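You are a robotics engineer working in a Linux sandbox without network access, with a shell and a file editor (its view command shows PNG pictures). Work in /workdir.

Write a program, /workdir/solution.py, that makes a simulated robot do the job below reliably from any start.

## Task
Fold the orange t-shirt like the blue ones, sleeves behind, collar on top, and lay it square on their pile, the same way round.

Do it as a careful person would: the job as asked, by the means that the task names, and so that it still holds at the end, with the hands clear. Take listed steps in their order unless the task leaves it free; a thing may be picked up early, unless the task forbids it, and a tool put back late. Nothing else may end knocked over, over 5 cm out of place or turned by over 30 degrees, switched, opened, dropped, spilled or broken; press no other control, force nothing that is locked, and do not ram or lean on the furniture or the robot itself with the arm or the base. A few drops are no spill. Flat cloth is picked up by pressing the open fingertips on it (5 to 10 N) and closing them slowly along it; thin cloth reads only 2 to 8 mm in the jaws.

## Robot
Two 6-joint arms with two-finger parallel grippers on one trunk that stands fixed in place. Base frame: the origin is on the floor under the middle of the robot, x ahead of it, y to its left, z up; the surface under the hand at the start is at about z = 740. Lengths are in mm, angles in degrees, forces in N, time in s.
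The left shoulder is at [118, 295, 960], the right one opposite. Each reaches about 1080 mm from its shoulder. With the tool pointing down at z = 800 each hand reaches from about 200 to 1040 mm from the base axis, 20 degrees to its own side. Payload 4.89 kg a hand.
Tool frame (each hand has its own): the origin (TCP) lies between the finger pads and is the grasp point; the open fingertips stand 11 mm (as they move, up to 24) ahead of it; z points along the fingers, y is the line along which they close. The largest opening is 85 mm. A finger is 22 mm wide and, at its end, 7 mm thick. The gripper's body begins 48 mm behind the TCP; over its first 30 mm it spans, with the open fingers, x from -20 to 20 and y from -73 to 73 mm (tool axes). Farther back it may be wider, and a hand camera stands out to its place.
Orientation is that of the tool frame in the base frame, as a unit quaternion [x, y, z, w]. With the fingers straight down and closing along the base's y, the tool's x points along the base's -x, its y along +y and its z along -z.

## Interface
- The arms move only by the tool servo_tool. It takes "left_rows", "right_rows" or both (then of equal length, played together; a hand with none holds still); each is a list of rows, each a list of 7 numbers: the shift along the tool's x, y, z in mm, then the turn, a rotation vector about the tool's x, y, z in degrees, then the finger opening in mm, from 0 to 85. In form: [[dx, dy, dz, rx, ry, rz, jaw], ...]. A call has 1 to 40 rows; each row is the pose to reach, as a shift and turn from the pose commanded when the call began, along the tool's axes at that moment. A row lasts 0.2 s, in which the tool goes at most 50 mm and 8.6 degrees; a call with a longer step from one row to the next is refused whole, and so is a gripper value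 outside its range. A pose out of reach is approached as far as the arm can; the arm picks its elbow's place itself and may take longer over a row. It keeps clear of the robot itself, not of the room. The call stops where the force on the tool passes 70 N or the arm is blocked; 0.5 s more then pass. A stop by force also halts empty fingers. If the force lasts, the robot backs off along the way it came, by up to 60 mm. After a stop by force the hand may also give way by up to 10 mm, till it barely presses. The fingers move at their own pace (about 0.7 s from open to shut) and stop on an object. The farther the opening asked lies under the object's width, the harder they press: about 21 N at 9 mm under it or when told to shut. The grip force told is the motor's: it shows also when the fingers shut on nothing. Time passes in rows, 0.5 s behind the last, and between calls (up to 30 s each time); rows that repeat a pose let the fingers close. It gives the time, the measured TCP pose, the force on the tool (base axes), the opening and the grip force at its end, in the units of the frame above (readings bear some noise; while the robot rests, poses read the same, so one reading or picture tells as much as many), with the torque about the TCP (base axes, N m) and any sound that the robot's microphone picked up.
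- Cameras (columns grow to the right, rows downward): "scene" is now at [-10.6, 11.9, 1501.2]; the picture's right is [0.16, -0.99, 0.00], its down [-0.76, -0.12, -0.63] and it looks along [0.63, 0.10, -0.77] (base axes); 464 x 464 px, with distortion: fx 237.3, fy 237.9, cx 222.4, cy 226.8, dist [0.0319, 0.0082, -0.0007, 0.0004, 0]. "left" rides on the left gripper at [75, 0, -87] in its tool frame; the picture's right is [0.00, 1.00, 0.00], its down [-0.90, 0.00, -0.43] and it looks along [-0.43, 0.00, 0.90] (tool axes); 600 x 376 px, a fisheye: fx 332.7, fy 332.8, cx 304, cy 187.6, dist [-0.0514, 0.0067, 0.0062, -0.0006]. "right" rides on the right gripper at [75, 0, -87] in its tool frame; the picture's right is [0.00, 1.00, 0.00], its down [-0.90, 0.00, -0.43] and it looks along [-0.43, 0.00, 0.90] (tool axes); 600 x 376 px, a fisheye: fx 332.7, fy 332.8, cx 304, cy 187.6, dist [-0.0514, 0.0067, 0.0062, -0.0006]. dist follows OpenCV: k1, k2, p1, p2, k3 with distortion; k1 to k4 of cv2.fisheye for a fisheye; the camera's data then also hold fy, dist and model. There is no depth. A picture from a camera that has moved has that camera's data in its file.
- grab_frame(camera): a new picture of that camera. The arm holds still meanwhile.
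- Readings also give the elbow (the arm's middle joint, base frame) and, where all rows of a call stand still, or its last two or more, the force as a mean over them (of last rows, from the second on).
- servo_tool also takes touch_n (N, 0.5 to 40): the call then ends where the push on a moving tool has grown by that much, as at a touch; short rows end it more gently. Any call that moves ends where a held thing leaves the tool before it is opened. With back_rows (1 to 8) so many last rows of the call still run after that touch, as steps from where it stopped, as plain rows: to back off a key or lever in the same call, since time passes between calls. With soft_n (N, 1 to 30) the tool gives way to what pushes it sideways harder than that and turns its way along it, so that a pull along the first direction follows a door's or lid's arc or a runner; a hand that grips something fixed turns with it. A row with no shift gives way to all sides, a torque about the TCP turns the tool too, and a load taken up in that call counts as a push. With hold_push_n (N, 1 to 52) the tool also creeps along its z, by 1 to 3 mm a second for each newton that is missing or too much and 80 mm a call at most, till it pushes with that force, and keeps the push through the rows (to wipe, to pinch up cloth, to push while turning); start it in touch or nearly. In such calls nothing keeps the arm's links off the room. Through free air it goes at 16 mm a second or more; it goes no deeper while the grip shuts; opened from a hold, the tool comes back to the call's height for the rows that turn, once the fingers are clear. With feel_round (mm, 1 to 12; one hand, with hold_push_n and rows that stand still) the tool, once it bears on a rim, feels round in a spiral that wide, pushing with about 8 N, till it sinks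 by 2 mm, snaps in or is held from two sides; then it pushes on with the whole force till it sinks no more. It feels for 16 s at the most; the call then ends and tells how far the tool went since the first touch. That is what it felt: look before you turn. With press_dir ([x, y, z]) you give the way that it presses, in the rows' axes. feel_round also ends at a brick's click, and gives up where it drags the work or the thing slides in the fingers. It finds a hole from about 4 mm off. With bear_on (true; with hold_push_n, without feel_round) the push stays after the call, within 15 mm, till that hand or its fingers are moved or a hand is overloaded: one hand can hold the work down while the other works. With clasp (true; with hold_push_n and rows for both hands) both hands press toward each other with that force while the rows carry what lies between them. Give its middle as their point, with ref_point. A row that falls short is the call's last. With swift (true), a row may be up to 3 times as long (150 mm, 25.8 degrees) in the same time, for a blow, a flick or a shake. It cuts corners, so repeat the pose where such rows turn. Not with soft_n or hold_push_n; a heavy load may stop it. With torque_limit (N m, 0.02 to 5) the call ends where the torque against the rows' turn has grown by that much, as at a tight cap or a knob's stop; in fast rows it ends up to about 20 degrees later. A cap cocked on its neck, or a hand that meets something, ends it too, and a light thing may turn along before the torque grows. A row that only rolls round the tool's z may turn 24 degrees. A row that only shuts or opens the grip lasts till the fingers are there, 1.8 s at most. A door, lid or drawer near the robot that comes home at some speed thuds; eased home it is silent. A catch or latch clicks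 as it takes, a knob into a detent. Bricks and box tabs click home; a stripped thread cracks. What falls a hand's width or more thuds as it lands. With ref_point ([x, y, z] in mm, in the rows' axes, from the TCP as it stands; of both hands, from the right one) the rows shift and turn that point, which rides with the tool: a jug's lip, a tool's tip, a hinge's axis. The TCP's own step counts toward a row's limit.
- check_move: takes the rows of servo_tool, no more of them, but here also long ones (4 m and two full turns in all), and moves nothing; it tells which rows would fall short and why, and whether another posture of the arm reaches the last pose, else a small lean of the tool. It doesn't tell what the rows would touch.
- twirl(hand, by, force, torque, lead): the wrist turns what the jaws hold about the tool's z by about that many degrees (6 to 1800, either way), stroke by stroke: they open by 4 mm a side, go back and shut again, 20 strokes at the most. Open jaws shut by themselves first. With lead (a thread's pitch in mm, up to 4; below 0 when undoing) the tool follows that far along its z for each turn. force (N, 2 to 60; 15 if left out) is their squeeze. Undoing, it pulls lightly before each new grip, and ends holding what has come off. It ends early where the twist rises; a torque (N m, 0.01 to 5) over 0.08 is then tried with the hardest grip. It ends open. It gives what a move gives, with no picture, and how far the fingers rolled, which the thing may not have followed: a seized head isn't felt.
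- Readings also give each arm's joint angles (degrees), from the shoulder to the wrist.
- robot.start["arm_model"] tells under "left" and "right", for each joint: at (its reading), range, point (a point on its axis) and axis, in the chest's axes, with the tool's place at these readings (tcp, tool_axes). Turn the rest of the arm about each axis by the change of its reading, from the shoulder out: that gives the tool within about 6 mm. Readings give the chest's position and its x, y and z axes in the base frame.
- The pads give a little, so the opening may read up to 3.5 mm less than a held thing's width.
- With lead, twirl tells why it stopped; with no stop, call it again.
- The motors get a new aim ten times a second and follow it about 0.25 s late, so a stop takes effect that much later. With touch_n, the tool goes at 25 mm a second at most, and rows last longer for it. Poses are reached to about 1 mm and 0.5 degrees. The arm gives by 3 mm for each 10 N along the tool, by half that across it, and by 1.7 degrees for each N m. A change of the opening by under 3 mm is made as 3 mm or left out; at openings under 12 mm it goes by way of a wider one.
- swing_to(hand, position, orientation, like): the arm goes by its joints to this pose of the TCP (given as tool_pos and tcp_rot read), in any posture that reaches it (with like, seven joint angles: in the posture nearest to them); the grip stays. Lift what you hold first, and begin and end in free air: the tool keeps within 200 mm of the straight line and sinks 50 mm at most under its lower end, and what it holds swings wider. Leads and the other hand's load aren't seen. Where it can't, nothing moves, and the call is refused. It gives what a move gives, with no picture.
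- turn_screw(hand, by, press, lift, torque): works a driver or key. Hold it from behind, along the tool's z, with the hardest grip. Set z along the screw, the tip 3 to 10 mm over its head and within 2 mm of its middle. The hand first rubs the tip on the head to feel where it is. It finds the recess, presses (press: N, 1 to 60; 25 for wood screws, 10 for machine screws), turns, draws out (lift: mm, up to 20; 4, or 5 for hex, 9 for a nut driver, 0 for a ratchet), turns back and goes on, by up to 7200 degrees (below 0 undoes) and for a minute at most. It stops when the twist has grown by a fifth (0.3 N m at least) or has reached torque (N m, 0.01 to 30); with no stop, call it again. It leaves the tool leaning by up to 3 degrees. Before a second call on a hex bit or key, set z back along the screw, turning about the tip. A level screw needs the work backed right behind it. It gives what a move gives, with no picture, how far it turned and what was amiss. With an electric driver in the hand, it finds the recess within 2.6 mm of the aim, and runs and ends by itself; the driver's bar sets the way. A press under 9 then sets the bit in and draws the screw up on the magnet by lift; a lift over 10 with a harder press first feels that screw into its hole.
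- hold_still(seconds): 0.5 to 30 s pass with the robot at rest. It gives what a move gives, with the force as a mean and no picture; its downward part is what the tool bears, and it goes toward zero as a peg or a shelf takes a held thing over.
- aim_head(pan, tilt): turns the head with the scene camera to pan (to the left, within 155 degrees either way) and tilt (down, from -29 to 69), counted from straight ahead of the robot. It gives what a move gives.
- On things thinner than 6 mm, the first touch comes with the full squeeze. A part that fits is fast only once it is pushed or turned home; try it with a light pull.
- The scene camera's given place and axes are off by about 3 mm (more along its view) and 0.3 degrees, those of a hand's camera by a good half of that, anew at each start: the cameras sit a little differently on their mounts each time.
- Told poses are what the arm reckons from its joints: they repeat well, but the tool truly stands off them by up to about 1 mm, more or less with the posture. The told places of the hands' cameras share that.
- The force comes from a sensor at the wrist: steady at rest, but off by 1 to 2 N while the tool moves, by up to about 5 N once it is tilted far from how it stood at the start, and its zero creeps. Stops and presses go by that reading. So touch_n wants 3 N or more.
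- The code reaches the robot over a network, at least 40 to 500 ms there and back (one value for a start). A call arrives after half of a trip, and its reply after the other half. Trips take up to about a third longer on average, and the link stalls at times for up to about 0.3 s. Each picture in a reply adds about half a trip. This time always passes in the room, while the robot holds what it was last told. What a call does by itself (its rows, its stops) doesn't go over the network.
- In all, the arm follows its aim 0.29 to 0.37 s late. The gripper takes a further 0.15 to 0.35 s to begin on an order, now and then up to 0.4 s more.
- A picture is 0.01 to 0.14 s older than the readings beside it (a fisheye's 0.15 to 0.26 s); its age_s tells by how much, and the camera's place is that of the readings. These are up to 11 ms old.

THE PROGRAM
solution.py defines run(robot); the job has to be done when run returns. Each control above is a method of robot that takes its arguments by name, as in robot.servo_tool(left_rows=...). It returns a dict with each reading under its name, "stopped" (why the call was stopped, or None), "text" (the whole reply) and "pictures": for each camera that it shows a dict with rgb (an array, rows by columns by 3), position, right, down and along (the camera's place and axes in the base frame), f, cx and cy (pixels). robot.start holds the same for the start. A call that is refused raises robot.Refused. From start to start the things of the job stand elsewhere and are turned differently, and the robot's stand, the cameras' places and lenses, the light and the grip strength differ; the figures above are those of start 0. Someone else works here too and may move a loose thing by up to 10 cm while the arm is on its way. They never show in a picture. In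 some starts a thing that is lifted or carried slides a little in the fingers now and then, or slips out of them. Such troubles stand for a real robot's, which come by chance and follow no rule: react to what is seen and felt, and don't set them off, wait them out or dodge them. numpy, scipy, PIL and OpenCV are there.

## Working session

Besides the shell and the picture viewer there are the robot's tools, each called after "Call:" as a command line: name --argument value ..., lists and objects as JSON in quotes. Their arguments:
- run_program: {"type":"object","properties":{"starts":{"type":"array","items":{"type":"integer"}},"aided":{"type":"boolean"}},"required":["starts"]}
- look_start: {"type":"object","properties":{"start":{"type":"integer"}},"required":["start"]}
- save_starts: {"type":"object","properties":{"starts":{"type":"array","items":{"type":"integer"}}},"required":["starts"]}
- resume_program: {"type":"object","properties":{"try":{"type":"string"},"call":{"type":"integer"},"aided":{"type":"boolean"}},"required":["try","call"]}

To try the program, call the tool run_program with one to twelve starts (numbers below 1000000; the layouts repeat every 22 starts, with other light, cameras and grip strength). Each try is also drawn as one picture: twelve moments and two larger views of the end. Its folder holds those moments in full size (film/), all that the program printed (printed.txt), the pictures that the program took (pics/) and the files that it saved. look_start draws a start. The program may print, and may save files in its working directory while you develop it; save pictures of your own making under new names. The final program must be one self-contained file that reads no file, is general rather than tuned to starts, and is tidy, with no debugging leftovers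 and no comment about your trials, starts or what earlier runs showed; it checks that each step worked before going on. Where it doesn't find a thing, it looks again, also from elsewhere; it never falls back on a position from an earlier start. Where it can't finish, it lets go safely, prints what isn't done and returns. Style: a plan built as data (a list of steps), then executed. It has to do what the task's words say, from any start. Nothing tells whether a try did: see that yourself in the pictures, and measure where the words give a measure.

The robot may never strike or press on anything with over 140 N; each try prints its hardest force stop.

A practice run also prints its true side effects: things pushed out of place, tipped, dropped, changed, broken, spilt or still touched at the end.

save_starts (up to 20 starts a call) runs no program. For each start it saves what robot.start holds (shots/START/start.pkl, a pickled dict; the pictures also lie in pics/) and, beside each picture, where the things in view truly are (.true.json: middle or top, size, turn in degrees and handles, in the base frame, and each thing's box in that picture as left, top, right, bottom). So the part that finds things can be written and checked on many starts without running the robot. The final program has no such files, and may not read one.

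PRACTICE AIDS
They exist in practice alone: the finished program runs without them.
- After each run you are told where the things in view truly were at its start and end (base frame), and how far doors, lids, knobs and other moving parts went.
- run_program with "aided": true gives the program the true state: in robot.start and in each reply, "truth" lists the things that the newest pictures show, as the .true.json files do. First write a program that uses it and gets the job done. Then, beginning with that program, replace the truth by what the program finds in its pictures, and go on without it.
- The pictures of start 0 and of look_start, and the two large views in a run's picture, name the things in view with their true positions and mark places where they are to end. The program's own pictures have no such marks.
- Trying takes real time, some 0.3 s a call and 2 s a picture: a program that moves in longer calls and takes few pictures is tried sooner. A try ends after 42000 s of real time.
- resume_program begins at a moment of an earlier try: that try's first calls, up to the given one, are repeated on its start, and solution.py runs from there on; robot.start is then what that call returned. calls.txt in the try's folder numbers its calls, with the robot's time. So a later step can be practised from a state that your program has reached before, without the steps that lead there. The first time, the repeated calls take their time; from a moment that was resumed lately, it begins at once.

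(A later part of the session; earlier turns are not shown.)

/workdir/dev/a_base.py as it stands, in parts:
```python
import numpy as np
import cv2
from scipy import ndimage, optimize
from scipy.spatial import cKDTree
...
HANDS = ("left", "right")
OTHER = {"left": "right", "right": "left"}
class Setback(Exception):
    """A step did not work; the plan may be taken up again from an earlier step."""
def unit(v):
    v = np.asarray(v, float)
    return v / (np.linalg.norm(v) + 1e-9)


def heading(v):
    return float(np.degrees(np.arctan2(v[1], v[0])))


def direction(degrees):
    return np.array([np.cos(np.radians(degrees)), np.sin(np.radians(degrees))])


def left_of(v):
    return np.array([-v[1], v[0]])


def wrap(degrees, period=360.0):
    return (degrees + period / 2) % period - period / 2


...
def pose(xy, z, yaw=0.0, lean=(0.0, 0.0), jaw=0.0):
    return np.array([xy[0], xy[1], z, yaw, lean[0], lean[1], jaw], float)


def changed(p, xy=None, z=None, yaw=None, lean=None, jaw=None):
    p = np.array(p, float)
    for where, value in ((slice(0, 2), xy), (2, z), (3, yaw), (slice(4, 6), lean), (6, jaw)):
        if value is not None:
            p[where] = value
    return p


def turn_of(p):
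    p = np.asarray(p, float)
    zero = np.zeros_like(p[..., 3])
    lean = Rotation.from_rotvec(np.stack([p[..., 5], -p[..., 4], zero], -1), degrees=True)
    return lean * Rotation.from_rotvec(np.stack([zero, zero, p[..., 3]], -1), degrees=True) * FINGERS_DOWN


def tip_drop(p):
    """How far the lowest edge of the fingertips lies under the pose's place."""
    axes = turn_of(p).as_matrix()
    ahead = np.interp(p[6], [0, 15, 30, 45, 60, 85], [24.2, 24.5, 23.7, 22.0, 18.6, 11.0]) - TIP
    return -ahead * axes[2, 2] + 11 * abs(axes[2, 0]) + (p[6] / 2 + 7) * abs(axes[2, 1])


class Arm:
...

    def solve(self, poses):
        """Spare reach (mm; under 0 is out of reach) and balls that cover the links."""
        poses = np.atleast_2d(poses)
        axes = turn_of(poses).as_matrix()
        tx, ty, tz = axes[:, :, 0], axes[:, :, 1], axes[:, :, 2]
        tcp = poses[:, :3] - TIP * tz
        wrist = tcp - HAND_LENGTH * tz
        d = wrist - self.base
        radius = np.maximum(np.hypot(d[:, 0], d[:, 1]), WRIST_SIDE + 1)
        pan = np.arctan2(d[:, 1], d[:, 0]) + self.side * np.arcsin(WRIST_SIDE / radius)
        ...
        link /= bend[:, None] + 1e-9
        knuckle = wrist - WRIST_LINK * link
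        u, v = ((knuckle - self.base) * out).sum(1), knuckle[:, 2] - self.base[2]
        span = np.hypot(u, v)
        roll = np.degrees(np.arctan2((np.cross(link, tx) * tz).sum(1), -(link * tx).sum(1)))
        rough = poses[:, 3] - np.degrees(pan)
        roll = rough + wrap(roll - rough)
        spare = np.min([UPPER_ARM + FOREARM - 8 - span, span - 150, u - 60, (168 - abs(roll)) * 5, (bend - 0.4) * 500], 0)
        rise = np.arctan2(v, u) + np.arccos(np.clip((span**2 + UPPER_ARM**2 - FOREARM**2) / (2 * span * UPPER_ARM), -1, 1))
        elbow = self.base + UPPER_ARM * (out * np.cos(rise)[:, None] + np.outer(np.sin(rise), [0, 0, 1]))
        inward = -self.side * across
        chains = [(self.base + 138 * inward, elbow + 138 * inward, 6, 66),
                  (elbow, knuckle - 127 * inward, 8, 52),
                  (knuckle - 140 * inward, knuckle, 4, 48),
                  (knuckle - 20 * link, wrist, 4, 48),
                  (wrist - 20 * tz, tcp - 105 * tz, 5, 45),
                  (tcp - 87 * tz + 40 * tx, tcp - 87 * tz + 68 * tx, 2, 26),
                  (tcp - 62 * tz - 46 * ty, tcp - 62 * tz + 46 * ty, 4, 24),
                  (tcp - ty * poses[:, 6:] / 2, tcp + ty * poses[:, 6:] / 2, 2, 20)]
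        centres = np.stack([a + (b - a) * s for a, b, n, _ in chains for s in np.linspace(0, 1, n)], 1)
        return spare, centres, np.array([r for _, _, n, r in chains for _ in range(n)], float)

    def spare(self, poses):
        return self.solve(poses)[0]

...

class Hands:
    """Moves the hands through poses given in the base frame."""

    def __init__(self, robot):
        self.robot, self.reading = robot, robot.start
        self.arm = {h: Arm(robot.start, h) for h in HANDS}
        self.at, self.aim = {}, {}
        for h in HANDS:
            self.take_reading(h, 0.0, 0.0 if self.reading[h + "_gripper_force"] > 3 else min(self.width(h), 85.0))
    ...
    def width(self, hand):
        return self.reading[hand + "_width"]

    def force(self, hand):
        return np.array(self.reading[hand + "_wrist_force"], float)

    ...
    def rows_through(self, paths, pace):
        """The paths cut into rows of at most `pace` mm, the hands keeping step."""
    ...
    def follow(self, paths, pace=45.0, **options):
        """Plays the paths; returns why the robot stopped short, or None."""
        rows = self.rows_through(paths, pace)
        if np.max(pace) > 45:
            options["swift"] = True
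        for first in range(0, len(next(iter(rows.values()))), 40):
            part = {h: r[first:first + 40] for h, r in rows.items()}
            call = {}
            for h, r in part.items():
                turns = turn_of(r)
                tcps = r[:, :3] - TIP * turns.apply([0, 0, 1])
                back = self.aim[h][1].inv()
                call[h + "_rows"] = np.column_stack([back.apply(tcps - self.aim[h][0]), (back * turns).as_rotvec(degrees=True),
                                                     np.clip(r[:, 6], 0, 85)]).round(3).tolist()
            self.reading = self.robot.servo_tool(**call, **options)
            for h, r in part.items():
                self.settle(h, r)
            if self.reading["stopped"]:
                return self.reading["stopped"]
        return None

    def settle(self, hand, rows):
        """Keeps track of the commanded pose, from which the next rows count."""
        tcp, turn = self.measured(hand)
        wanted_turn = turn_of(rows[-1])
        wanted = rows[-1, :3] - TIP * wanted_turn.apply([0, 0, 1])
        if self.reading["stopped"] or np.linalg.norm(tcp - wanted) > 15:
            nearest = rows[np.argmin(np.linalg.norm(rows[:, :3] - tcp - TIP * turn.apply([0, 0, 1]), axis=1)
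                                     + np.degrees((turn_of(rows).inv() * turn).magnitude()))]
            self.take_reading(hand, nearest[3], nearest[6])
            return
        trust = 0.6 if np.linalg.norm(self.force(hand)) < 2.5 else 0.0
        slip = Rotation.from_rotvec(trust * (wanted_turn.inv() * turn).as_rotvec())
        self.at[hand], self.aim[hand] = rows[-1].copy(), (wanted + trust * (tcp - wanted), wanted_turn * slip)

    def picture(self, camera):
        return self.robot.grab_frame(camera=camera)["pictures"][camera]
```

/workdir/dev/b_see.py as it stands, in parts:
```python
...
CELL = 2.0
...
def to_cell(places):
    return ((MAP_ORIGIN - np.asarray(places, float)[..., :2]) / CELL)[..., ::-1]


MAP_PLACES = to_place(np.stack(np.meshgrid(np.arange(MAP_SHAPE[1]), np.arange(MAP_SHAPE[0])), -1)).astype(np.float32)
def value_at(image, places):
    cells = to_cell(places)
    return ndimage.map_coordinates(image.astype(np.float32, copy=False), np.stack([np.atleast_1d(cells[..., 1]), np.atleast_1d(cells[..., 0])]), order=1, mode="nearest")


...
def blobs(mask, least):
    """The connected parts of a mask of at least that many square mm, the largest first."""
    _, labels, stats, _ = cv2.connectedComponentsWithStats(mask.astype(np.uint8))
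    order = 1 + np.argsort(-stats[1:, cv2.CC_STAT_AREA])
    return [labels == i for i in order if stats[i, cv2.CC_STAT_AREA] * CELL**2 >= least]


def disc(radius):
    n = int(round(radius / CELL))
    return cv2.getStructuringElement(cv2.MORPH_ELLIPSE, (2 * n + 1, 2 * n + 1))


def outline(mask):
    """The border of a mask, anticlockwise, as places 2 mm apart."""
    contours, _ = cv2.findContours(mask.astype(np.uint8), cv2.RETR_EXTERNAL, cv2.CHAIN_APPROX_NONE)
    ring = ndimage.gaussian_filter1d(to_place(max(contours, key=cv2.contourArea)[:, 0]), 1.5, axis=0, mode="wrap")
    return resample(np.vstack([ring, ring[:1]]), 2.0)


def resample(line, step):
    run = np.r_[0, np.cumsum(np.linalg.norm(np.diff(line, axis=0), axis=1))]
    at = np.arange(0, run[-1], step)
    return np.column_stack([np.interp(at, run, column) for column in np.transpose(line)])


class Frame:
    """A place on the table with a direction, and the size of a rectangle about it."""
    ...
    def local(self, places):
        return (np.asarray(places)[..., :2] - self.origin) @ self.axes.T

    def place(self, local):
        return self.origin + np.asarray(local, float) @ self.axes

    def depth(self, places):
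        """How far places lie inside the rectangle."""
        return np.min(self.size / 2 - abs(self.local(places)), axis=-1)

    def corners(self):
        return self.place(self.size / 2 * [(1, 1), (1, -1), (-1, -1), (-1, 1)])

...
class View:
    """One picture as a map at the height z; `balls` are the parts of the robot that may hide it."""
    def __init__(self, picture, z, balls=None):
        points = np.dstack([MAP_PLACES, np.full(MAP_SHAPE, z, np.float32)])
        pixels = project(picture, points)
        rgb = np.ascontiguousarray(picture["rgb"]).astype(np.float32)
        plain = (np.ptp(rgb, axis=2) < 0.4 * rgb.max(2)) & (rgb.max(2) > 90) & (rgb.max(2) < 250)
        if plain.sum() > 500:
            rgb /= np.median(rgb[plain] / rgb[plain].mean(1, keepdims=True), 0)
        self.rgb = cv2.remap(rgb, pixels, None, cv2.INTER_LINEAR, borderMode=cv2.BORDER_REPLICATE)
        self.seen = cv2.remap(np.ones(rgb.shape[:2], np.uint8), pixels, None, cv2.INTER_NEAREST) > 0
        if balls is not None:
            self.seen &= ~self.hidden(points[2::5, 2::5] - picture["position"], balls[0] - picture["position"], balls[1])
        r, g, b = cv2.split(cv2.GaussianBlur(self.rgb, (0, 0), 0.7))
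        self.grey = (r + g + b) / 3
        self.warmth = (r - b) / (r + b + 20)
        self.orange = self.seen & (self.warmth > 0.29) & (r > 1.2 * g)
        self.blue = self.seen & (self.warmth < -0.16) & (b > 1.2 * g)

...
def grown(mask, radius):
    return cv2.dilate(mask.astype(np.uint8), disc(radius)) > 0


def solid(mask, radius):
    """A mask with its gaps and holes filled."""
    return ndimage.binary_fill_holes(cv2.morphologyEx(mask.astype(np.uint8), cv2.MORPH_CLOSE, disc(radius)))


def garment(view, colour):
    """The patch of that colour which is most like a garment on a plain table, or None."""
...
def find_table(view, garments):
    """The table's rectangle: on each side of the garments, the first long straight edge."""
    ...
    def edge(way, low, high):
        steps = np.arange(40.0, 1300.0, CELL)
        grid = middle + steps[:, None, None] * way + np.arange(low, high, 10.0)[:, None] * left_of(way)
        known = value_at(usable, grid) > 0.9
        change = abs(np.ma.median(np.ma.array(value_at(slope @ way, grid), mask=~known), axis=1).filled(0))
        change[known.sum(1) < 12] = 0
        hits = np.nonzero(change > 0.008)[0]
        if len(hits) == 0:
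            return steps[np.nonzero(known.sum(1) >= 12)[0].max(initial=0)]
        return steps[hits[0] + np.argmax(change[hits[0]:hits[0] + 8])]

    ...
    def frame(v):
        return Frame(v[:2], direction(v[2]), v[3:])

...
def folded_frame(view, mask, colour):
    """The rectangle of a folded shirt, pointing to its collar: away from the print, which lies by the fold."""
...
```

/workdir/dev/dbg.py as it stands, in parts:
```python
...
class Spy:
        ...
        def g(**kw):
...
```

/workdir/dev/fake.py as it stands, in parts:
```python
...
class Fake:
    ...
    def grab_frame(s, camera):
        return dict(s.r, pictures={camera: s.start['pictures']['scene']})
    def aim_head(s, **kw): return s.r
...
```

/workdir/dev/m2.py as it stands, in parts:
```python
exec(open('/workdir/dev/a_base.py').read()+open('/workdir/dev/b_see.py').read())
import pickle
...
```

View /workdir/pics/a.png

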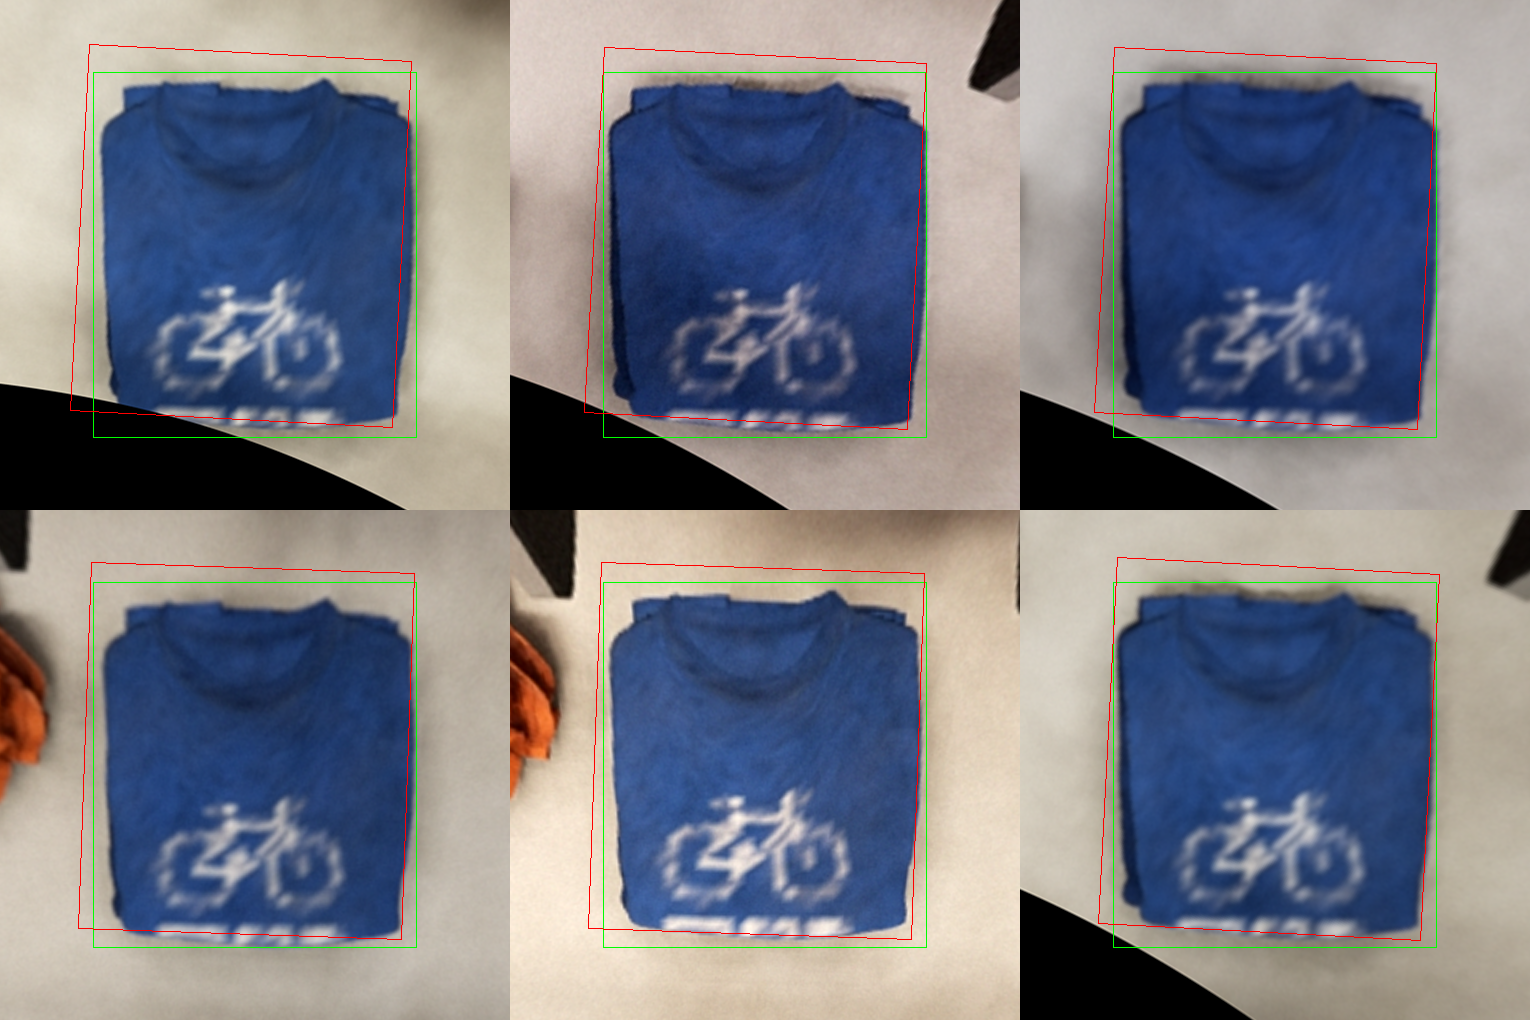

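View /workdir/pics/b.png

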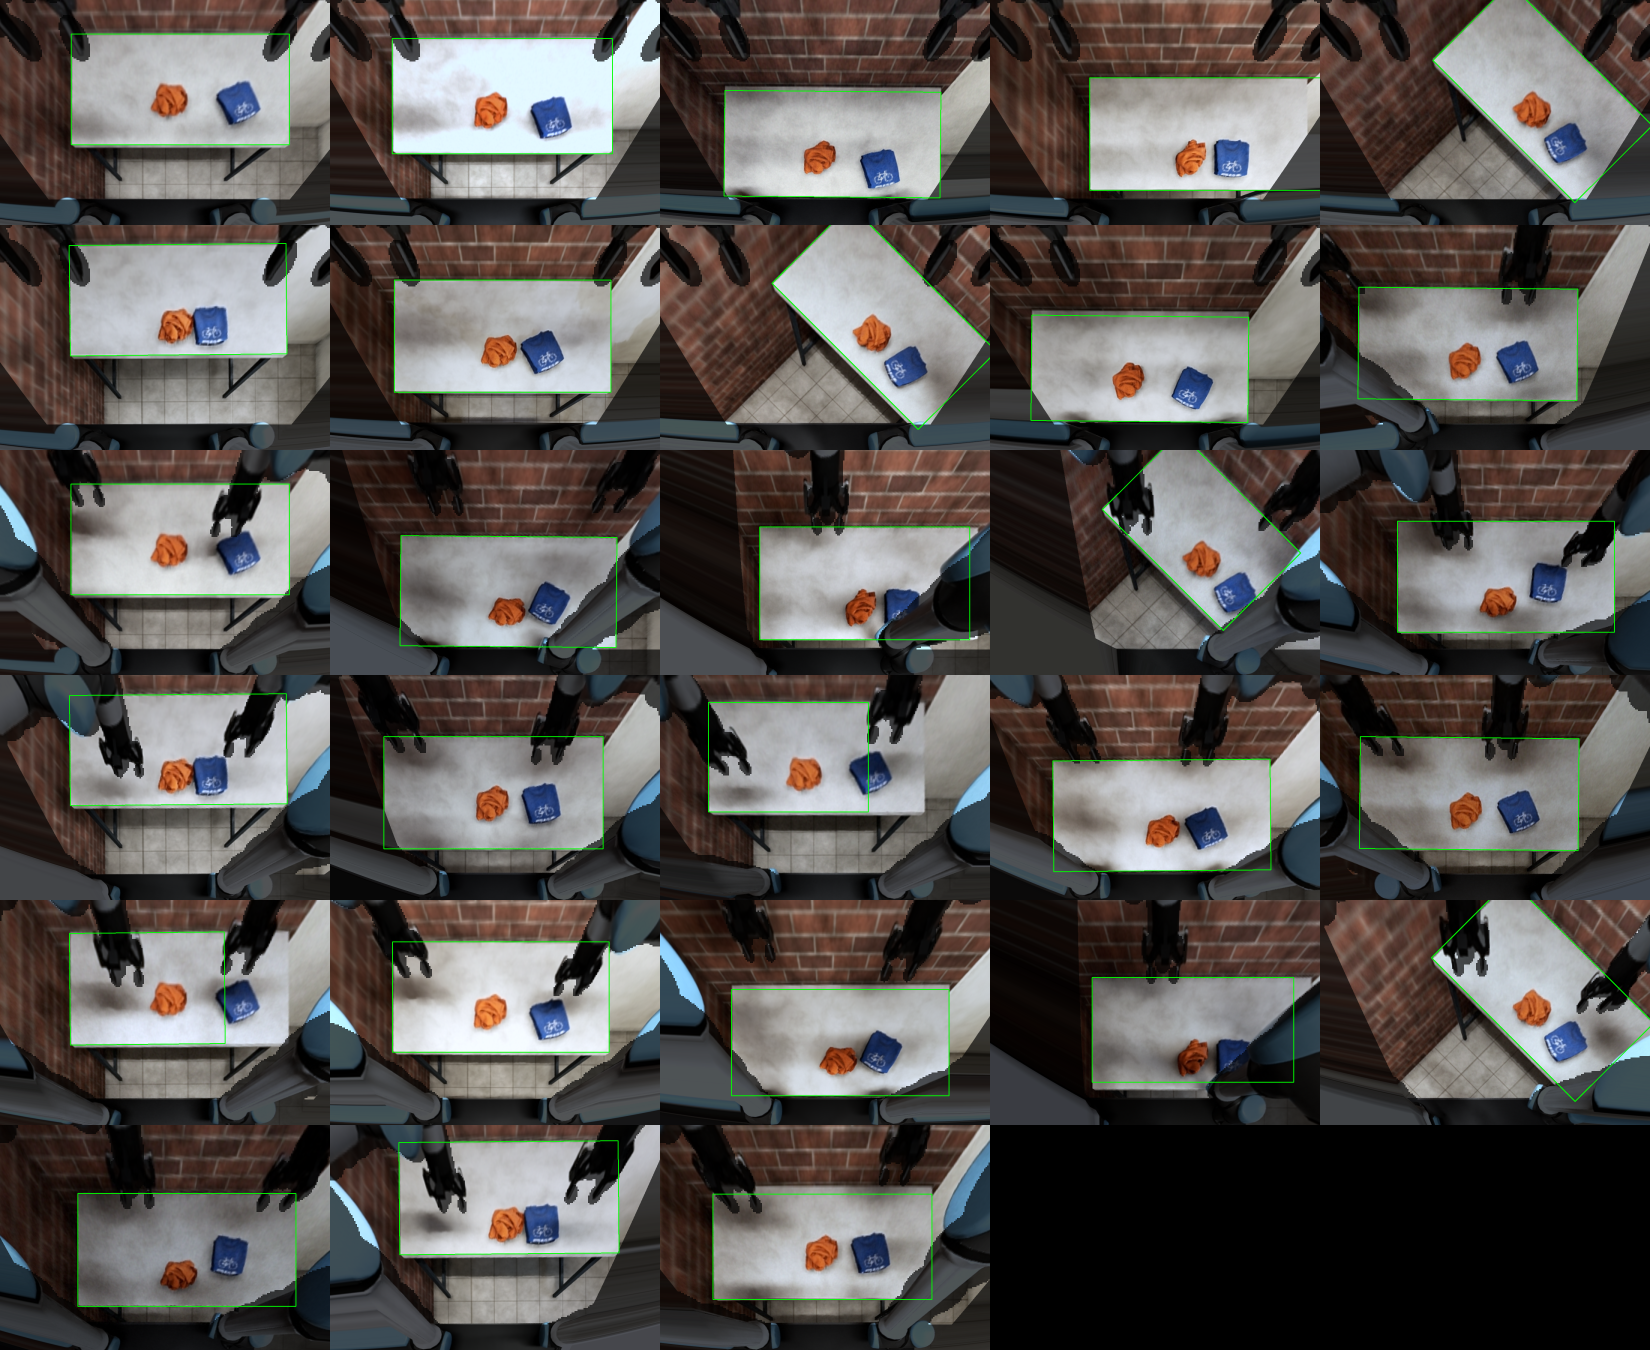

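```bash
cd /workdir; python3 - <<'E'
s=open('dev/b_see.py').read()
s=s.replace("steps = np.arange(40.0, 1300.0, CELL)","steps = np.arange(np.max((MAP_PLACES[garments] - middle) @ way), 1300.0, CELL)")
open('dev/b_see.py','w').write(s)
E
cat > dev/c_shirt.py <<'E'
# ---------------------------------------------------------------- the shirt's shape
# The left half of a t-shirt's outline as (ahead, left), counted from the top of the collar.

NECK, COLLAR, SHOULDER, SEAM, UPPER_SLEEVE, SLEEVE_TIP, CUFF, ARMPIT, HEM = HALF_SHIRT = np.array(
    [(-10, 0), (0, 56), (-16, 75), (-47, 148), (-80, 205), (-130, 263), (-215, 207), (-206, 173), (-478, 171)], float)
MIRROR = np.array([1.0, -1.0])
WHOLE_SHIRT = np.vstack([HALF_SHIRT, HALF_SHIRT[::-1] * MIRROR])


def match_stretch(border, stretch):
    """Where a stretch of the pattern best fits an outline: the misfit (mm) and the pattern's frame."""
    pattern, ring = resample(stretch, 6.0) @ [1, 1j], border @ [1, 1j]
    best = (np.inf, None)
    for pull in (0.9, 0.93, 0.96, 1.0, 1.04):
        runs = ring[(np.arange(len(ring))[:, None] + np.round(np.arange(len(pattern)) * 3 * pull).astype(int)) % len(ring)]
        a, b = pattern - pattern.mean(), runs - runs.mean(1, keepdims=True)
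        turns = np.exp(1j * np.angle(b @ a.conj()))
        misfits = np.sqrt(np.mean(abs(b - turns[:, None] * a) ** 2, axis=1))
        i = np.argmin(misfits)
        if misfits[i] < best[0]:
            origin = runs[i].mean() - turns[i] * pattern.mean()
            best = (misfits[i], Frame((origin.real, origin.imag), (turns[i].real, turns[i].imag)))
    return best


def find_shoulder(border):
    """The collar with one spread shoulder and sleeve: misfit, the pattern's frame, and the side (1 is left)."""
    stretch = np.array([COLLAR * MIRROR, NECK, COLLAR, SHOULDER, SEAM, UPPER_SLEEVE, SLEEVE_TIP, 0.3 * SLEEVE_TIP + 0.7 * CUFF])
    return min((match_stretch(border, stretch) + (1,), match_stretch(border, stretch[::-1] * MIRROR) + (-1,)), key=lambda m: m[0])


def find_collar(border):
    half = np.array([COLLAR, SHOULDER, (SHOULDER + SEAM) / 2])
    return match_stretch(border, np.vstack([half[::-1] * MIRROR, [NECK], half]))


E
cat > /tmp/v.py <<'E'
import sys,pickle,json,time,glob
exec(open('dev/a_base.py').read()+open('dev/b_see.py').read()+open('dev/c_shirt.py').read())
ims=[]
for s,fs in ((0,(7,14,24)),(22,(14,24)),(38,(14,24)),(19,(14,)),(7,(16,22,43)),(29,(14,22,39)),(12,(15,24,45)),(21,(15,)),(11,(14,43)),(1,(7,15)),(15,(14,)),(16,(2,14,))):
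  for f in fs:
    try: p,t=pickle.load(open(f'runs/007_start{s}/f{f:03d}.pkl','rb'))
    except: continue
    v=View(p,745); m=garment(v,v.orange); b=outline(m); t=[x for x in t if 'orange' in x['name']][0]
    e,F,side=find_shoulder(b); e2,F2=find_collar(b)
    print(s,f,round(e,1),side,F.local(np.array(t['neck'])).round(),'|',round(e2,1),F2.local(np.array(t['neck'])).round(), np.sign(np.sum(b[:,0]*np.roll(b[:,1],-1)-b[:,1]*np.roll(b[:,0],-1))))
    im=np.clip(v.rgb,0,255).astype('u1')[:,:,::-1].copy()
    cv2.polylines(im,[to_cell(F.place(WHOLE_SHIRT)).round().astype('i4')],True,(0,160,0),1)
    im=cv2.getRectSubPix(im,(330,330),tuple(map(float,to_cell(b.mean(0)).round()+.5))); cv2.putText(im,f'{s} {f} {e:.1f}',(3,14),0,.5,(255,0,0)); ims.append(im)
while len(ims)%5: ims.append(ims[0]*0)
cv2.imwrite('pics/a.png',np.vstack([np.hstack(ims[i:i+5]) for i in range(0,15,5)]))
E
python3 /tmp/v.py
```

```text
0 7 6.5 1 [-117.   30.] | 4.7 [-116.  -25.] 1.0
0 14 2.3 1 [-6. -3.] | 2.4 [-3. -8.] 1.0
0 24 5.3 1 [-8.  0.] | 2.9 [-7. -2.] 1.0
22 14 2.5 1 [-5. -3.] | 2.4 [-3. -9.] 1.0
22 24 2.7 1 [-4. -2.] | 2.8 [-5. -3.] 1.0
38 14 2.0 1 [-5.  0.] | 1.6 [-4. -2.] 1.0
38 24 1.9 1 [-4.  2.] | 2.9 [-6. -0.] 1.0
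19 14 3.8 1 [-5. -1.] | 2.1 [-4. -1.] 1.0
7 16 1.7 1 [-3. -5.] | 2.0 [-3. -5.] 1.0
7 22 12.1 -1 [109. 786.] | 3.3 [  44. -516.] 1.0
7 43 4.8 -1 [-380.   61.] | 5.3 [-391.   28.] 1.0
29 14 2.0 1 [-6. -0.] | 2.0 [-5. -5.] 1.0
29 22 10.2 -1 [-180.   10.] | 7.4 [-191.  115.] 1.0
29 39 6.6 -1 [ -84. -121.] | 3.9 [-399.  -33.] 1.0
12 15 2.4 1 [-3. -5.] | 2.8 [-1. -7.] 1.0
12 24 8.7 1 [-204.   80.] | 6.6 [-180.   66.] 1.0
21 15 3.1 1 [-3. -1.] | 2.7 [-1. -1.] 1.0
11 14 1.2 1 [-6. -5.] | 1.3 [-5. -5.] 1.0
11 43 8.1 1 [-354.   28.] | 6.8 [-333.    6.] 1.0
1 7 4.9 1 [-149.   43.] | 4.3 [-144.   10.] 1.0
1 15 8.9 -1 [-29.   2.] | 4.7 [-62. 171.] 1.0
15 14 9.1 1 [-102.  194.] | 5.1 [-42. 147.] 1.0
16 2 26.0 -1 [-138.  -11.] | 5.4 [-11. -54.] 1.0
16 14 9.0 -1 [-157. -206.] | 3.9 [-51. 126.] 1.0
```

View /workdir/pics/a.png

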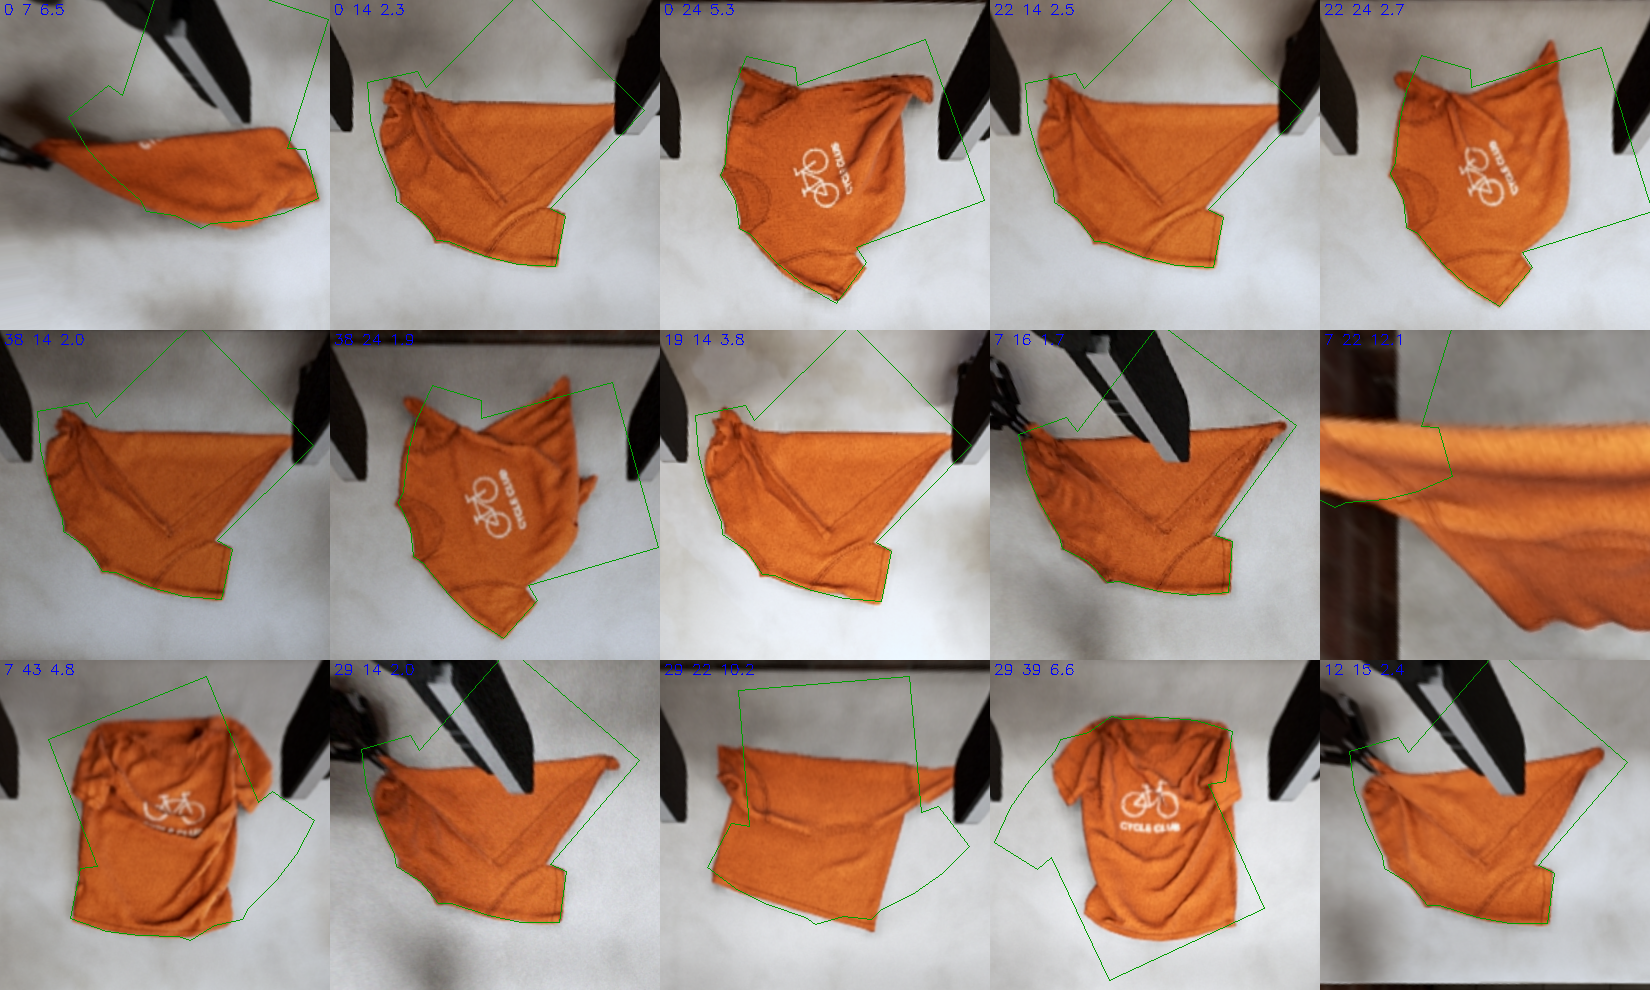

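```bash
cd /workdir; python3 - <<'E'
s=open('dev/a_base.py').read()
s=s.replace('''import numpy as np
import cv2
''','''from collections import namedtuple
from itertools import product

import cv2
import numpy as np
''')
s=s.replace('''    def solve(self, poses):
        """Spare reach (mm; under 0 is out of reach) and balls that cover the links."""''','''    def solve(self, poses, with_balls=True):
        """Spare reach (mm; under 0 is out of reach) and balls that cover the links, the fingertips last."""''')
s=s.replace('''        rise = np.arctan2(v, u)''','''        if not with_balls:
            return spare
        rise = np.arctan2(v, u)''')
s=s.replace('''                  (tcp - ty * poses[:, 6:] / 2, tcp + ty * poses[:, 6:] / 2, 2, 20)]''','''                  (tcp - 28 * tz - ty * (spread + 12), tcp - 28 * tz + ty * (spread + 12), 2, 21),
                  (tcp - ty * spread, tcp + ty * spread, 2, 18)]''')
s=s.replace('''        inward = -self.side * across
''','''        inward, spread = -self.side * across, poses[:, 6:] / 2 + 4
''')
a=s.index('    def spare(self, poses):'); b=s.index('class Hands:')
s=s[:a]+'''    def outward(self, poses):
        return unit(np.asarray(poses)[..., :2] - self.base[:2])

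    def leaning(self, poses):
        """The poses, leant outward as little as will bring them within reach."""
        tries = np.array(np.atleast_2d(poses), float)
        best, spare = tries.copy(), self.solve(tries, False)
        for _ in range(40):
            short = np.nonzero((spare < 15) & (np.linalg.norm(tries[:, 4:6], axis=1) < 85))[0]
            if len(short) == 0:
                break
            tries[short, 4:6] += 2.5 * self.outward(tries[short])
            now = self.solve(tries[short], False)
            better = now > spare[short]
            best[short[better]], spare[short[better]] = tries[short[better]], now[better]
        return best.reshape(np.shape(poses))


'''+s[b:]
s=s.replace("return v / (np.linalg.norm(v) + 1e-9)","return v / (np.linalg.norm(v, axis=-1, keepdims=True) + 1e-9)")
s=s.replace('''def turn_of(p):''','''def raised(p, by):
    return changed(p, z=p[2] + by)


def turn_of(p):''')
s=s.replace('''            for h, r in part.items():
                self.settle(h, r)
            if self.reading["stopped"]:
                return self.reading["stopped"]
        return None''','''            if not all([self.settle(h, r) for h, r in part.items()]):
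                return self.reading["stopped"] or "a hand fell short of its pose"
        return None''')
s=s.replace('''        """Keeps track of the commanded pose, from which the next rows count."""''','''        """Keeps track of the commanded pose, from which the next rows count; tells whether it was reached."""''')
s=s.replace('''nearest[6])
            return
''','''nearest[6])
            return False
''')
s=s.replace('''wanted_turn * slip)
''','''wanted_turn * slip)
        return True
''')
s=s[:s.index('    def picture(self, camera):')]+'\n'
open('dev/a_base.py','w').write(s)
E
cat > dev/d_move.py <<'E'
# ---------------------------------------------------------------- moving safely

TABLE_Z = 740.0
END_ROOM, SHELF_DEPTH, SHELF_Z = 130.0, 230.0, 1380.0
FAST, HOVER = 110.0, 110.0
HOME = {"left": pose((300, 190), 1290, 0, (6, 0), 85), "right": pose((300, -230), 1290, 0, (6, 0), 85)}

# Where the fingertips meet, the line along which they close, their opening, how far they
# point along that line, and by how many degrees the line may be off.
Pinch = namedtuple("Pinch", "place line jaw tilt play", defaults=(34.0, 0.0, 20.0))


def least_gaps(one, other):
    """Row by row, the least gap between two sets of balls."""
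    (a, ra), (b, rb) = one, other
    squares = (a * a).sum(2)[:, :, None] + (b * b).sum(2)[:, None] - 2 * a @ b.transpose(0, 2, 1)
    return (np.sqrt(np.maximum(squares, 0)) - ra[:, None] - rb).min((1, 2)) - 10


def leaving(p, jaw=26.0):
    """The poses by which a hand lets go and draws back."""
    opened = changed(p, jaw=jaw)
    back = opened.copy()
    back[:3] -= 45 * turn_of(p).apply([0, 0, 1])
    return [opened, back, raised(back, 80)]


class Mover(Hands):
    """Makes only such moves as keep the arms within reach and clear of each other and the room."""

    def __init__(self, robot):
        super().__init__(robot)
        self.table = self.pile = None
        self.pile_top = TABLE_Z

    def balls(self):
        solved = [self.arm[h].solve(self.at[h]) for h in HANDS]
        return np.vstack([s[1][0] for s in solved]), np.concatenate([s[2] for s in solved])

    def room_for(self, hand, rows):
        """Row by row, how much one arm has to spare; and its balls."""
        spare, centres, radii = self.arm[hand].solve(rows)
        z = centres[..., 2]
        gaps = [3 * (z - TABLE_Z - radii)[:, :-4]]
        if self.table:
            to_back, to_end = np.moveaxis(self.table.size / 2 - self.table.local(centres), -1, 0)
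            gaps += [to_back - radii, np.minimum(to_end, self.table.size[1] - to_end) + END_ROOM - radii,
                     np.maximum(to_back - SHELF_DEPTH, SHELF_Z - z) - radii]
        if self.pile:
            gaps.append(3 * (np.maximum(-self.pile.depth(centres), z - self.pile_top + 10) - radii))
        return np.min([spare] + [g.min(1) for g in gaps], 0), centres, radii

    def margin(self, paths):
        """The least room along the paths; where the arms stand tight already, only getting tighter counts."""
        rows = self.rows_through(paths, 40.0)
        count = len(next(iter(rows.values())))
        left, right = (self.room_for(h, np.vstack([self.at[h], rows.get(h, [self.at[h]] * count)])) for h in HANDS)
        return min(m[1:].min() - min(m[0] - 3, 0) for m in (left[0], right[0], least_gaps(left[1:], right[1:])))

    def go(self, paths, pace=45.0):
        if self.margin(paths) < 0:
            raise Setback("there is no room for a move")
        why = self.follow(paths, pace)
        if why:
            raise Setback(f"a move stopped short: {why}")

    def travel(self, goals):
        """Brings empty hands to their goals by the shortest of a few routes that is clear."""
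        def routes(h):
            here, goal = self.at[h], goals[h]
            high, home = max(here[2], goal[2], TABLE_Z + 250), changed(HOME[h], xy=HOME[h][:2] * [1.2, 1.8], z=TABLE_Z + 400)
            return [self.arm[h].leaning(np.array(r + [goal])) for r in (
                [(2 * here + goal) / 3, (here + 2 * goal) / 3], [(here + goal) / 2, goal], [here, (here + goal) / 2],
                [goal, goal], [here, here], [changed(here, z=high), changed(goal, z=high)],
                [(2 * here + home) / 3, (2 * goal + home) / 3], [home, home])]

        options = [dict(zip(goals, choice)) for choice in product(*map(routes, goals))]
        options.sort(key=lambda paths: len(next(iter(self.rows_through(paths, FAST).values()))))
        options.insert(0, {h: [goal] for h, goal in goals.items()})
        for paths in options:
            if self.margin(paths) >= 0:
                return self.go(paths, FAST)
        raise Setback("there is no clear way for the hands")

    def choose(self, options):
        """Of each hand's (cost, path) options, the cheapest set with room to spare: (cost, paths)."""
        known = {}
        for h in HANDS:
            costs, paths = zip(*options.get(h, [(0.0, [self.at[h]])]))
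            paths = np.array(paths)
            if h in options:
                leant = self.arm[h].leaning(paths.reshape(-1, 7)).reshape(paths.shape)
                costs, paths = costs + 0.2 * np.linalg.norm(leant - paths, axis=2).max(1), leant
            fine = np.concatenate([paths, (paths[:, 1:] + paths[:, :-1]) / 2], 1)
            room, centres, radii = self.room_for(h, fine.reshape(-1, 7))
            room = room.reshape(len(paths), -1).min(1) if h in options else np.array([np.inf])
            fit = np.nonzero(room > 2)[0]
            known[h] = ((costs + np.maximum(0, 14 - room))[fit], paths[fit], centres.reshape(len(paths), -1, len(radii), 3)[fit], radii)
        (costs_l, paths_l, balls_l, radii_l), (costs_r, paths_r, balls_r, radii_r) = known["left"], known["right"]
        sums, best = costs_l[:, None] + costs_r, (np.inf, None)
        for i, j in (divmod(k, len(costs_r)) for k in np.argsort(sums, axis=None)[:6000]):
            if sums[i, j] >= best[0]:
                break
            if least_gaps((balls_l[i, ::7], radii_l), (balls_r[j, ::7], radii_r)).min() > 4:
                gap = least_gaps((balls_l[i], radii_l), (balls_r[j], radii_r)).min()
                cost = sums[i, j] + max(0.0, 20 - gap)
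                if gap > 4 and cost < best[0]:
                    best = (cost, {h: path for h, path in zip(HANDS, (paths_l[i], paths_r[j])) if h in options})
        return best

    def ways_to_pinch(self, hand, pinch):
        facing = heading(self.arm[hand].outward(pinch.place))
        for skew, flip, lean in product({0.0, pinch.play, -pinch.play}, (-90, 90), (0, 15, -15, 30, -30, 42, -42)):
            line = direction(heading(pinch.line) + skew)
            twist = wrap(heading(line) + flip - facing)
            p = pose(pinch.place + 6 * np.sign(lean) * left_of(line), TABLE_Z, facing + twist, lean * left_of(line) + pinch.tilt * line, pinch.jaw)
            yield 0.5 * abs(skew) + 0.012 * lean**2 + 0.1 * abs(lean) + 0.03 * abs(twist), raised(p, tip_drop(p) - 0.5)

    def ways_along(self, hand, start, track, other_track):
        """Ways to follow a track, whose yaws count from the hand's at its start."""
        path = np.array(track)
        turns = np.exp(1j * np.radians(path[:, 3])) * complex(*start[4:6])
        path[:, 3] += start[3]
        outward = self.arm[hand].outward(path)
        leans = [(0.0, 0.0), (5.0, 20 * outward), (12.0, 38 * outward)]
        if other_track is not None:
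            inward = unit(np.array(other_track)[:, :2] - path[:, :2])
            leans += [(2.0, 15 * inward), (6.0, 30 * inward), (9.0, 20 * (inward + outward))]
        for cost, lean in leans:
            leant = path.copy()
            leant[:, 4:6] += lean
            leant[0, 4:6] = 0.3 * leant[0, 4:6] + 0.7 * np.array([turns[0].real, turns[0].imag])
            yield cost, leant

    def plan_pinches(self, jobs):
        """For hands with a pinch and a track each: (cost, paths), each path beginning over and at its pinch."""
        options = {}
        for h, (pinch, track) in jobs.items():
            other_track = jobs[OTHER[h]][1] if OTHER[h] in jobs else None
            starts = [(0.0, self.at[h])] if pinch is None else list(self.ways_to_pinch(h, pinch))
            room = self.room_for(h, np.array([p for _, p in starts]))[0]
            options[h] = [(cost + more, np.vstack([raised(p, HOVER if pinch else 0), p, path]))
                          for (cost, p), spare in zip(starts, room) if spare >= 15 or pinch is None
                          for more, path in self.ways_along(h, p, track, other_track)]
            if not options[h]:
                return np.inf, None
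        return self.choose(options)

    def carry(self, tracks, pace=45.0):
        """Moves hands that hold the cloth along tracks."""
        paths = self.plan_pinches({h: (None, track) for h, track in tracks.items()})[1]
        if paths is None:
            raise Setback("there is no room to carry the shirt")
        self.go({h: path[2:] for h, path in paths.items()}, pace)


E
cat > dev/e_work.py <<'E'
# ---------------------------------------------------------------- handling cloth

Sight = namedtuple("Sight", "mask border views")


def edge_pinch(point, inward, bite=24.0, jaw=34.0, tilt=0.0, play=20.0):
    """A pinch across an edge, with the inner finger `bite` mm in from it."""
    return Pinch(point + (bite - jaw / 2) * inward, inward, jaw, tilt, play)


def inward_at(mask, point):
    places = MAP_PLACES[mask]
    return unit(places[np.linalg.norm(places - point, axis=1) < 45].mean(0) - point)


def fullness(sight, radius):
    """For each place of the border, how much of a disc about it is cloth: little at sharp corners."""
    return value_at(cv2.filter2D(sight.mask.astype(np.float32), -1, disc(radius) / disc(radius).sum()), sight.border)


def nearest(border, place):
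    return border[np.argmin(np.linalg.norm(border - place, axis=1))]


class Worker(Mover):
    """Looks at the cloth, pinches it up and lets it go."""

    def __init__(self, robot):
        super().__init__(robot)
        self.holding, self.sight = set(), None

    def view(self, camera, z):
        return View(self.robot.grab_frame(camera=camera)["pictures"][camera], z, self.balls())

    def viewpoints(self, hand, target):
        usual = heading(self.table.ahead) / 2 - 35 * self.arm[hand].side
        for turn, (back, height, lean) in product(np.arange(-75, 76, 15), ((250, 500, 14), (170, 500, 8), (340, 450, 22))):
            way = direction(usual + turn)
            yield 0.3 * abs(turn) + abs(back - 250) / 8, [pose(target - back * way, TABLE_Z + height, usual + turn, lean * way, 85)]

    def look(self, target, z=TABLE_Z + 4):
        """Looks at the shirt with the free hands' cameras."""
        free = [h for h in HANDS if h not in self.holding]
        paths = self.choose({h: list(self.viewpoints(h, target)) for h in free})[1]
        self.travel({h: paths[h][0] if paths else HOME[h] for h in free})
        views = [self.view(h, z) for h in free]
        cloth = np.any([v.orange for v in views], 0) & np.all([v.orange | ~v.seen for v in views], 0)
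        patches = blobs(solid(cloth & (self.table.depth(MAP_PLACES) > -10), 4), 5000)
        if not patches:
            raise Setback("the orange shirt is not where it was expected")
        self.sight = Sight(patches[0], outline(patches[0]), views)
        return self.sight

    def check_unmoved(self, hand):
        """From just above a pinch: the cloth must still lie as it did at the last look."""
        view = self.view(hand, TABLE_Z + 4)
        near = view.seen & (np.linalg.norm(MAP_PLACES - self.at[hand][:2], axis=2) < 60)
        gone = self.sight.mask & ~grown(view.orange, 10)
        come = view.orange & ~grown(self.sight.mask, 16)
        if np.sum((gone | come) & near) * CELL**2 > 900:
            raise Setback("the shirt has been moved")

    def pinch(self, paths, push=6.0):
        """Presses the open fingertips on the cloth at the start of each path and closes them."""
        poses = {h: path[1] for h, path in paths.items() if h not in self.holding}
        self.travel({h: paths[h][0] for h in poses})
        self.check_unmoved(next(iter(poses)))
        zero = {h: self.force(h)[2] for h in poses}
        self.go({h: [raised(p, 24), p] for h, p in poses.items()}, [45, 12])
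        poses = {h: raised(p, np.clip((self.force(h)[2] - zero[h] - push) / 2.1, -3, 10)) for h, p in poses.items()}
        self.holding |= set(poses)
        self.go({h: [p, changed(p, jaw=0)] for h, p in poses.items()})
        self.check_held()

    def check_held(self):
        for h in self.holding:
            if self.width(h) < 0.8:
                raise Setback(f"the {h} hand holds no cloth")

    def let_go(self, hands, jaw=26.0):
        self.holding -= set(hands)
        self.go({h: self.arm[h].leaning(leaving(self.at[h], jaw)[:1]) for h in hands})
        self.go({h: self.arm[h].leaning(leaving(self.at[h], jaw)[1:]) for h in hands}, [25, 45])

    def survey(self):
        """Finds the table, the pile and the orange shirt with the head's camera."""
        self.travel(HOME)
        for pan in (0, 25, -25):
            self.robot.aim_head(pan=pan, tilt=50)
            view = self.view("scene", TABLE_Z)
            shirt, pile = garment(view, view.orange), garment(view, view.blue)
            if shirt is not None and pile is not None:
                self.table = self.table or find_table(view, shirt | pile)
                self.pile_top = TABLE_Z + 41
                view = View(view.picture, self.pile_top - 12)
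                self.pile = folded_frame(view, garment(view, view.blue & grown(pile, 80)), view.blue)
                return MAP_PLACES[shirt].mean(0)
        raise Setback("the orange shirt or the blue pile is not to be seen")


E
sed -i 's/^        points = np.dstack(\[MAP_PLACES, np.full(MAP_SHAPE, z, np.float32)\])/        self.picture = picture\n&/' dev/b_see.py
python3 - <<'E'
import pickle,json
for s in range(40):
    st=pickle.load(open(f'/workdir/shots/{s}/start.pkl','rb')); tr=json.load(open(f'/workdir/shots/{s}/pics/000_scene.true.json'))['things']
    if s<22: print(s,round(st['pictures']['scene']['f'],1),[ (t['centre'][:2],t.get('yaw',-90)+90) for t in tr][:2])
E
```

```text
0 237.3 [([573.0, 126.0], 0), ([569.0, -215.0], 25.0)]
1 224.3 [([494.0, -121.0], 0), ([487.0, -505.0], -4.0)]
2 188.7 [([803.0, -32.0], 0), ([790.0, -470.0], 25.0)]
3 184.7 [([765.0, -45.0], 0), ([768.0, -370.0], 30.0)]
4 239.8 [([731.0, 29.0], 0), ([687.0, -360.0], 18.0)]
5 234.9 [([439.0, 38.0], 0), ([366.0, -359.0], 15.0)]
6 178.1 [([410.0, -92.0], 0), ([461.0, -358.0], -27.0)]
7 227.8 [([529.0, 73.0], 0), ([483.0, -269.0], -6.0)]
8 221.9 [([434.0, -236.0], 0), ([428.0, -498.0], -2.0)]
9 167.3 [([728.0, -26.0], 0), ([700.0, -283.0], 2.0)]
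10 238.7 [([741.0, -318.0], 0), ([532.0, -528.0], -61.0)]
11 188.8 [([466.0, 145.0], 0), ([471.0, -278.0], -11.0)]
12 166.9 [([476.0, -96.0], 0), ([597.0, -414.0], -8.0)]
13 214.0 [([448.0, 173.0], 0), ([398.0, -241.0], -25.0)]
14 185.8 [([803.0, -79.0], 0), ([805.0, -302.0], 5.0)]
15 221.2 [([556.0, -95.0], 0), ([654.0, -383.0], 22.0)]
16 211.1 [([614.0, 14.0], 0), ([615.0, -305.0], 13.0)]
17 200.0 [([436.0, 105.0], 0), ([463.0, -179.0], -30.0)]
18 176.6 [([811.0, 129.0], 0), ([826.0, -300.0], 27.0)]
19 239.1 [([634.0, -26.0], 0), ([630.0, -305.0], 28.0)]
20 170.9 [([439.0, -54.0], 0), ([455.0, -336.0], 25.0)]
21 167.2 [([606.0, -41.0], 0), ([617.0, -291.0], -14.0)]
```

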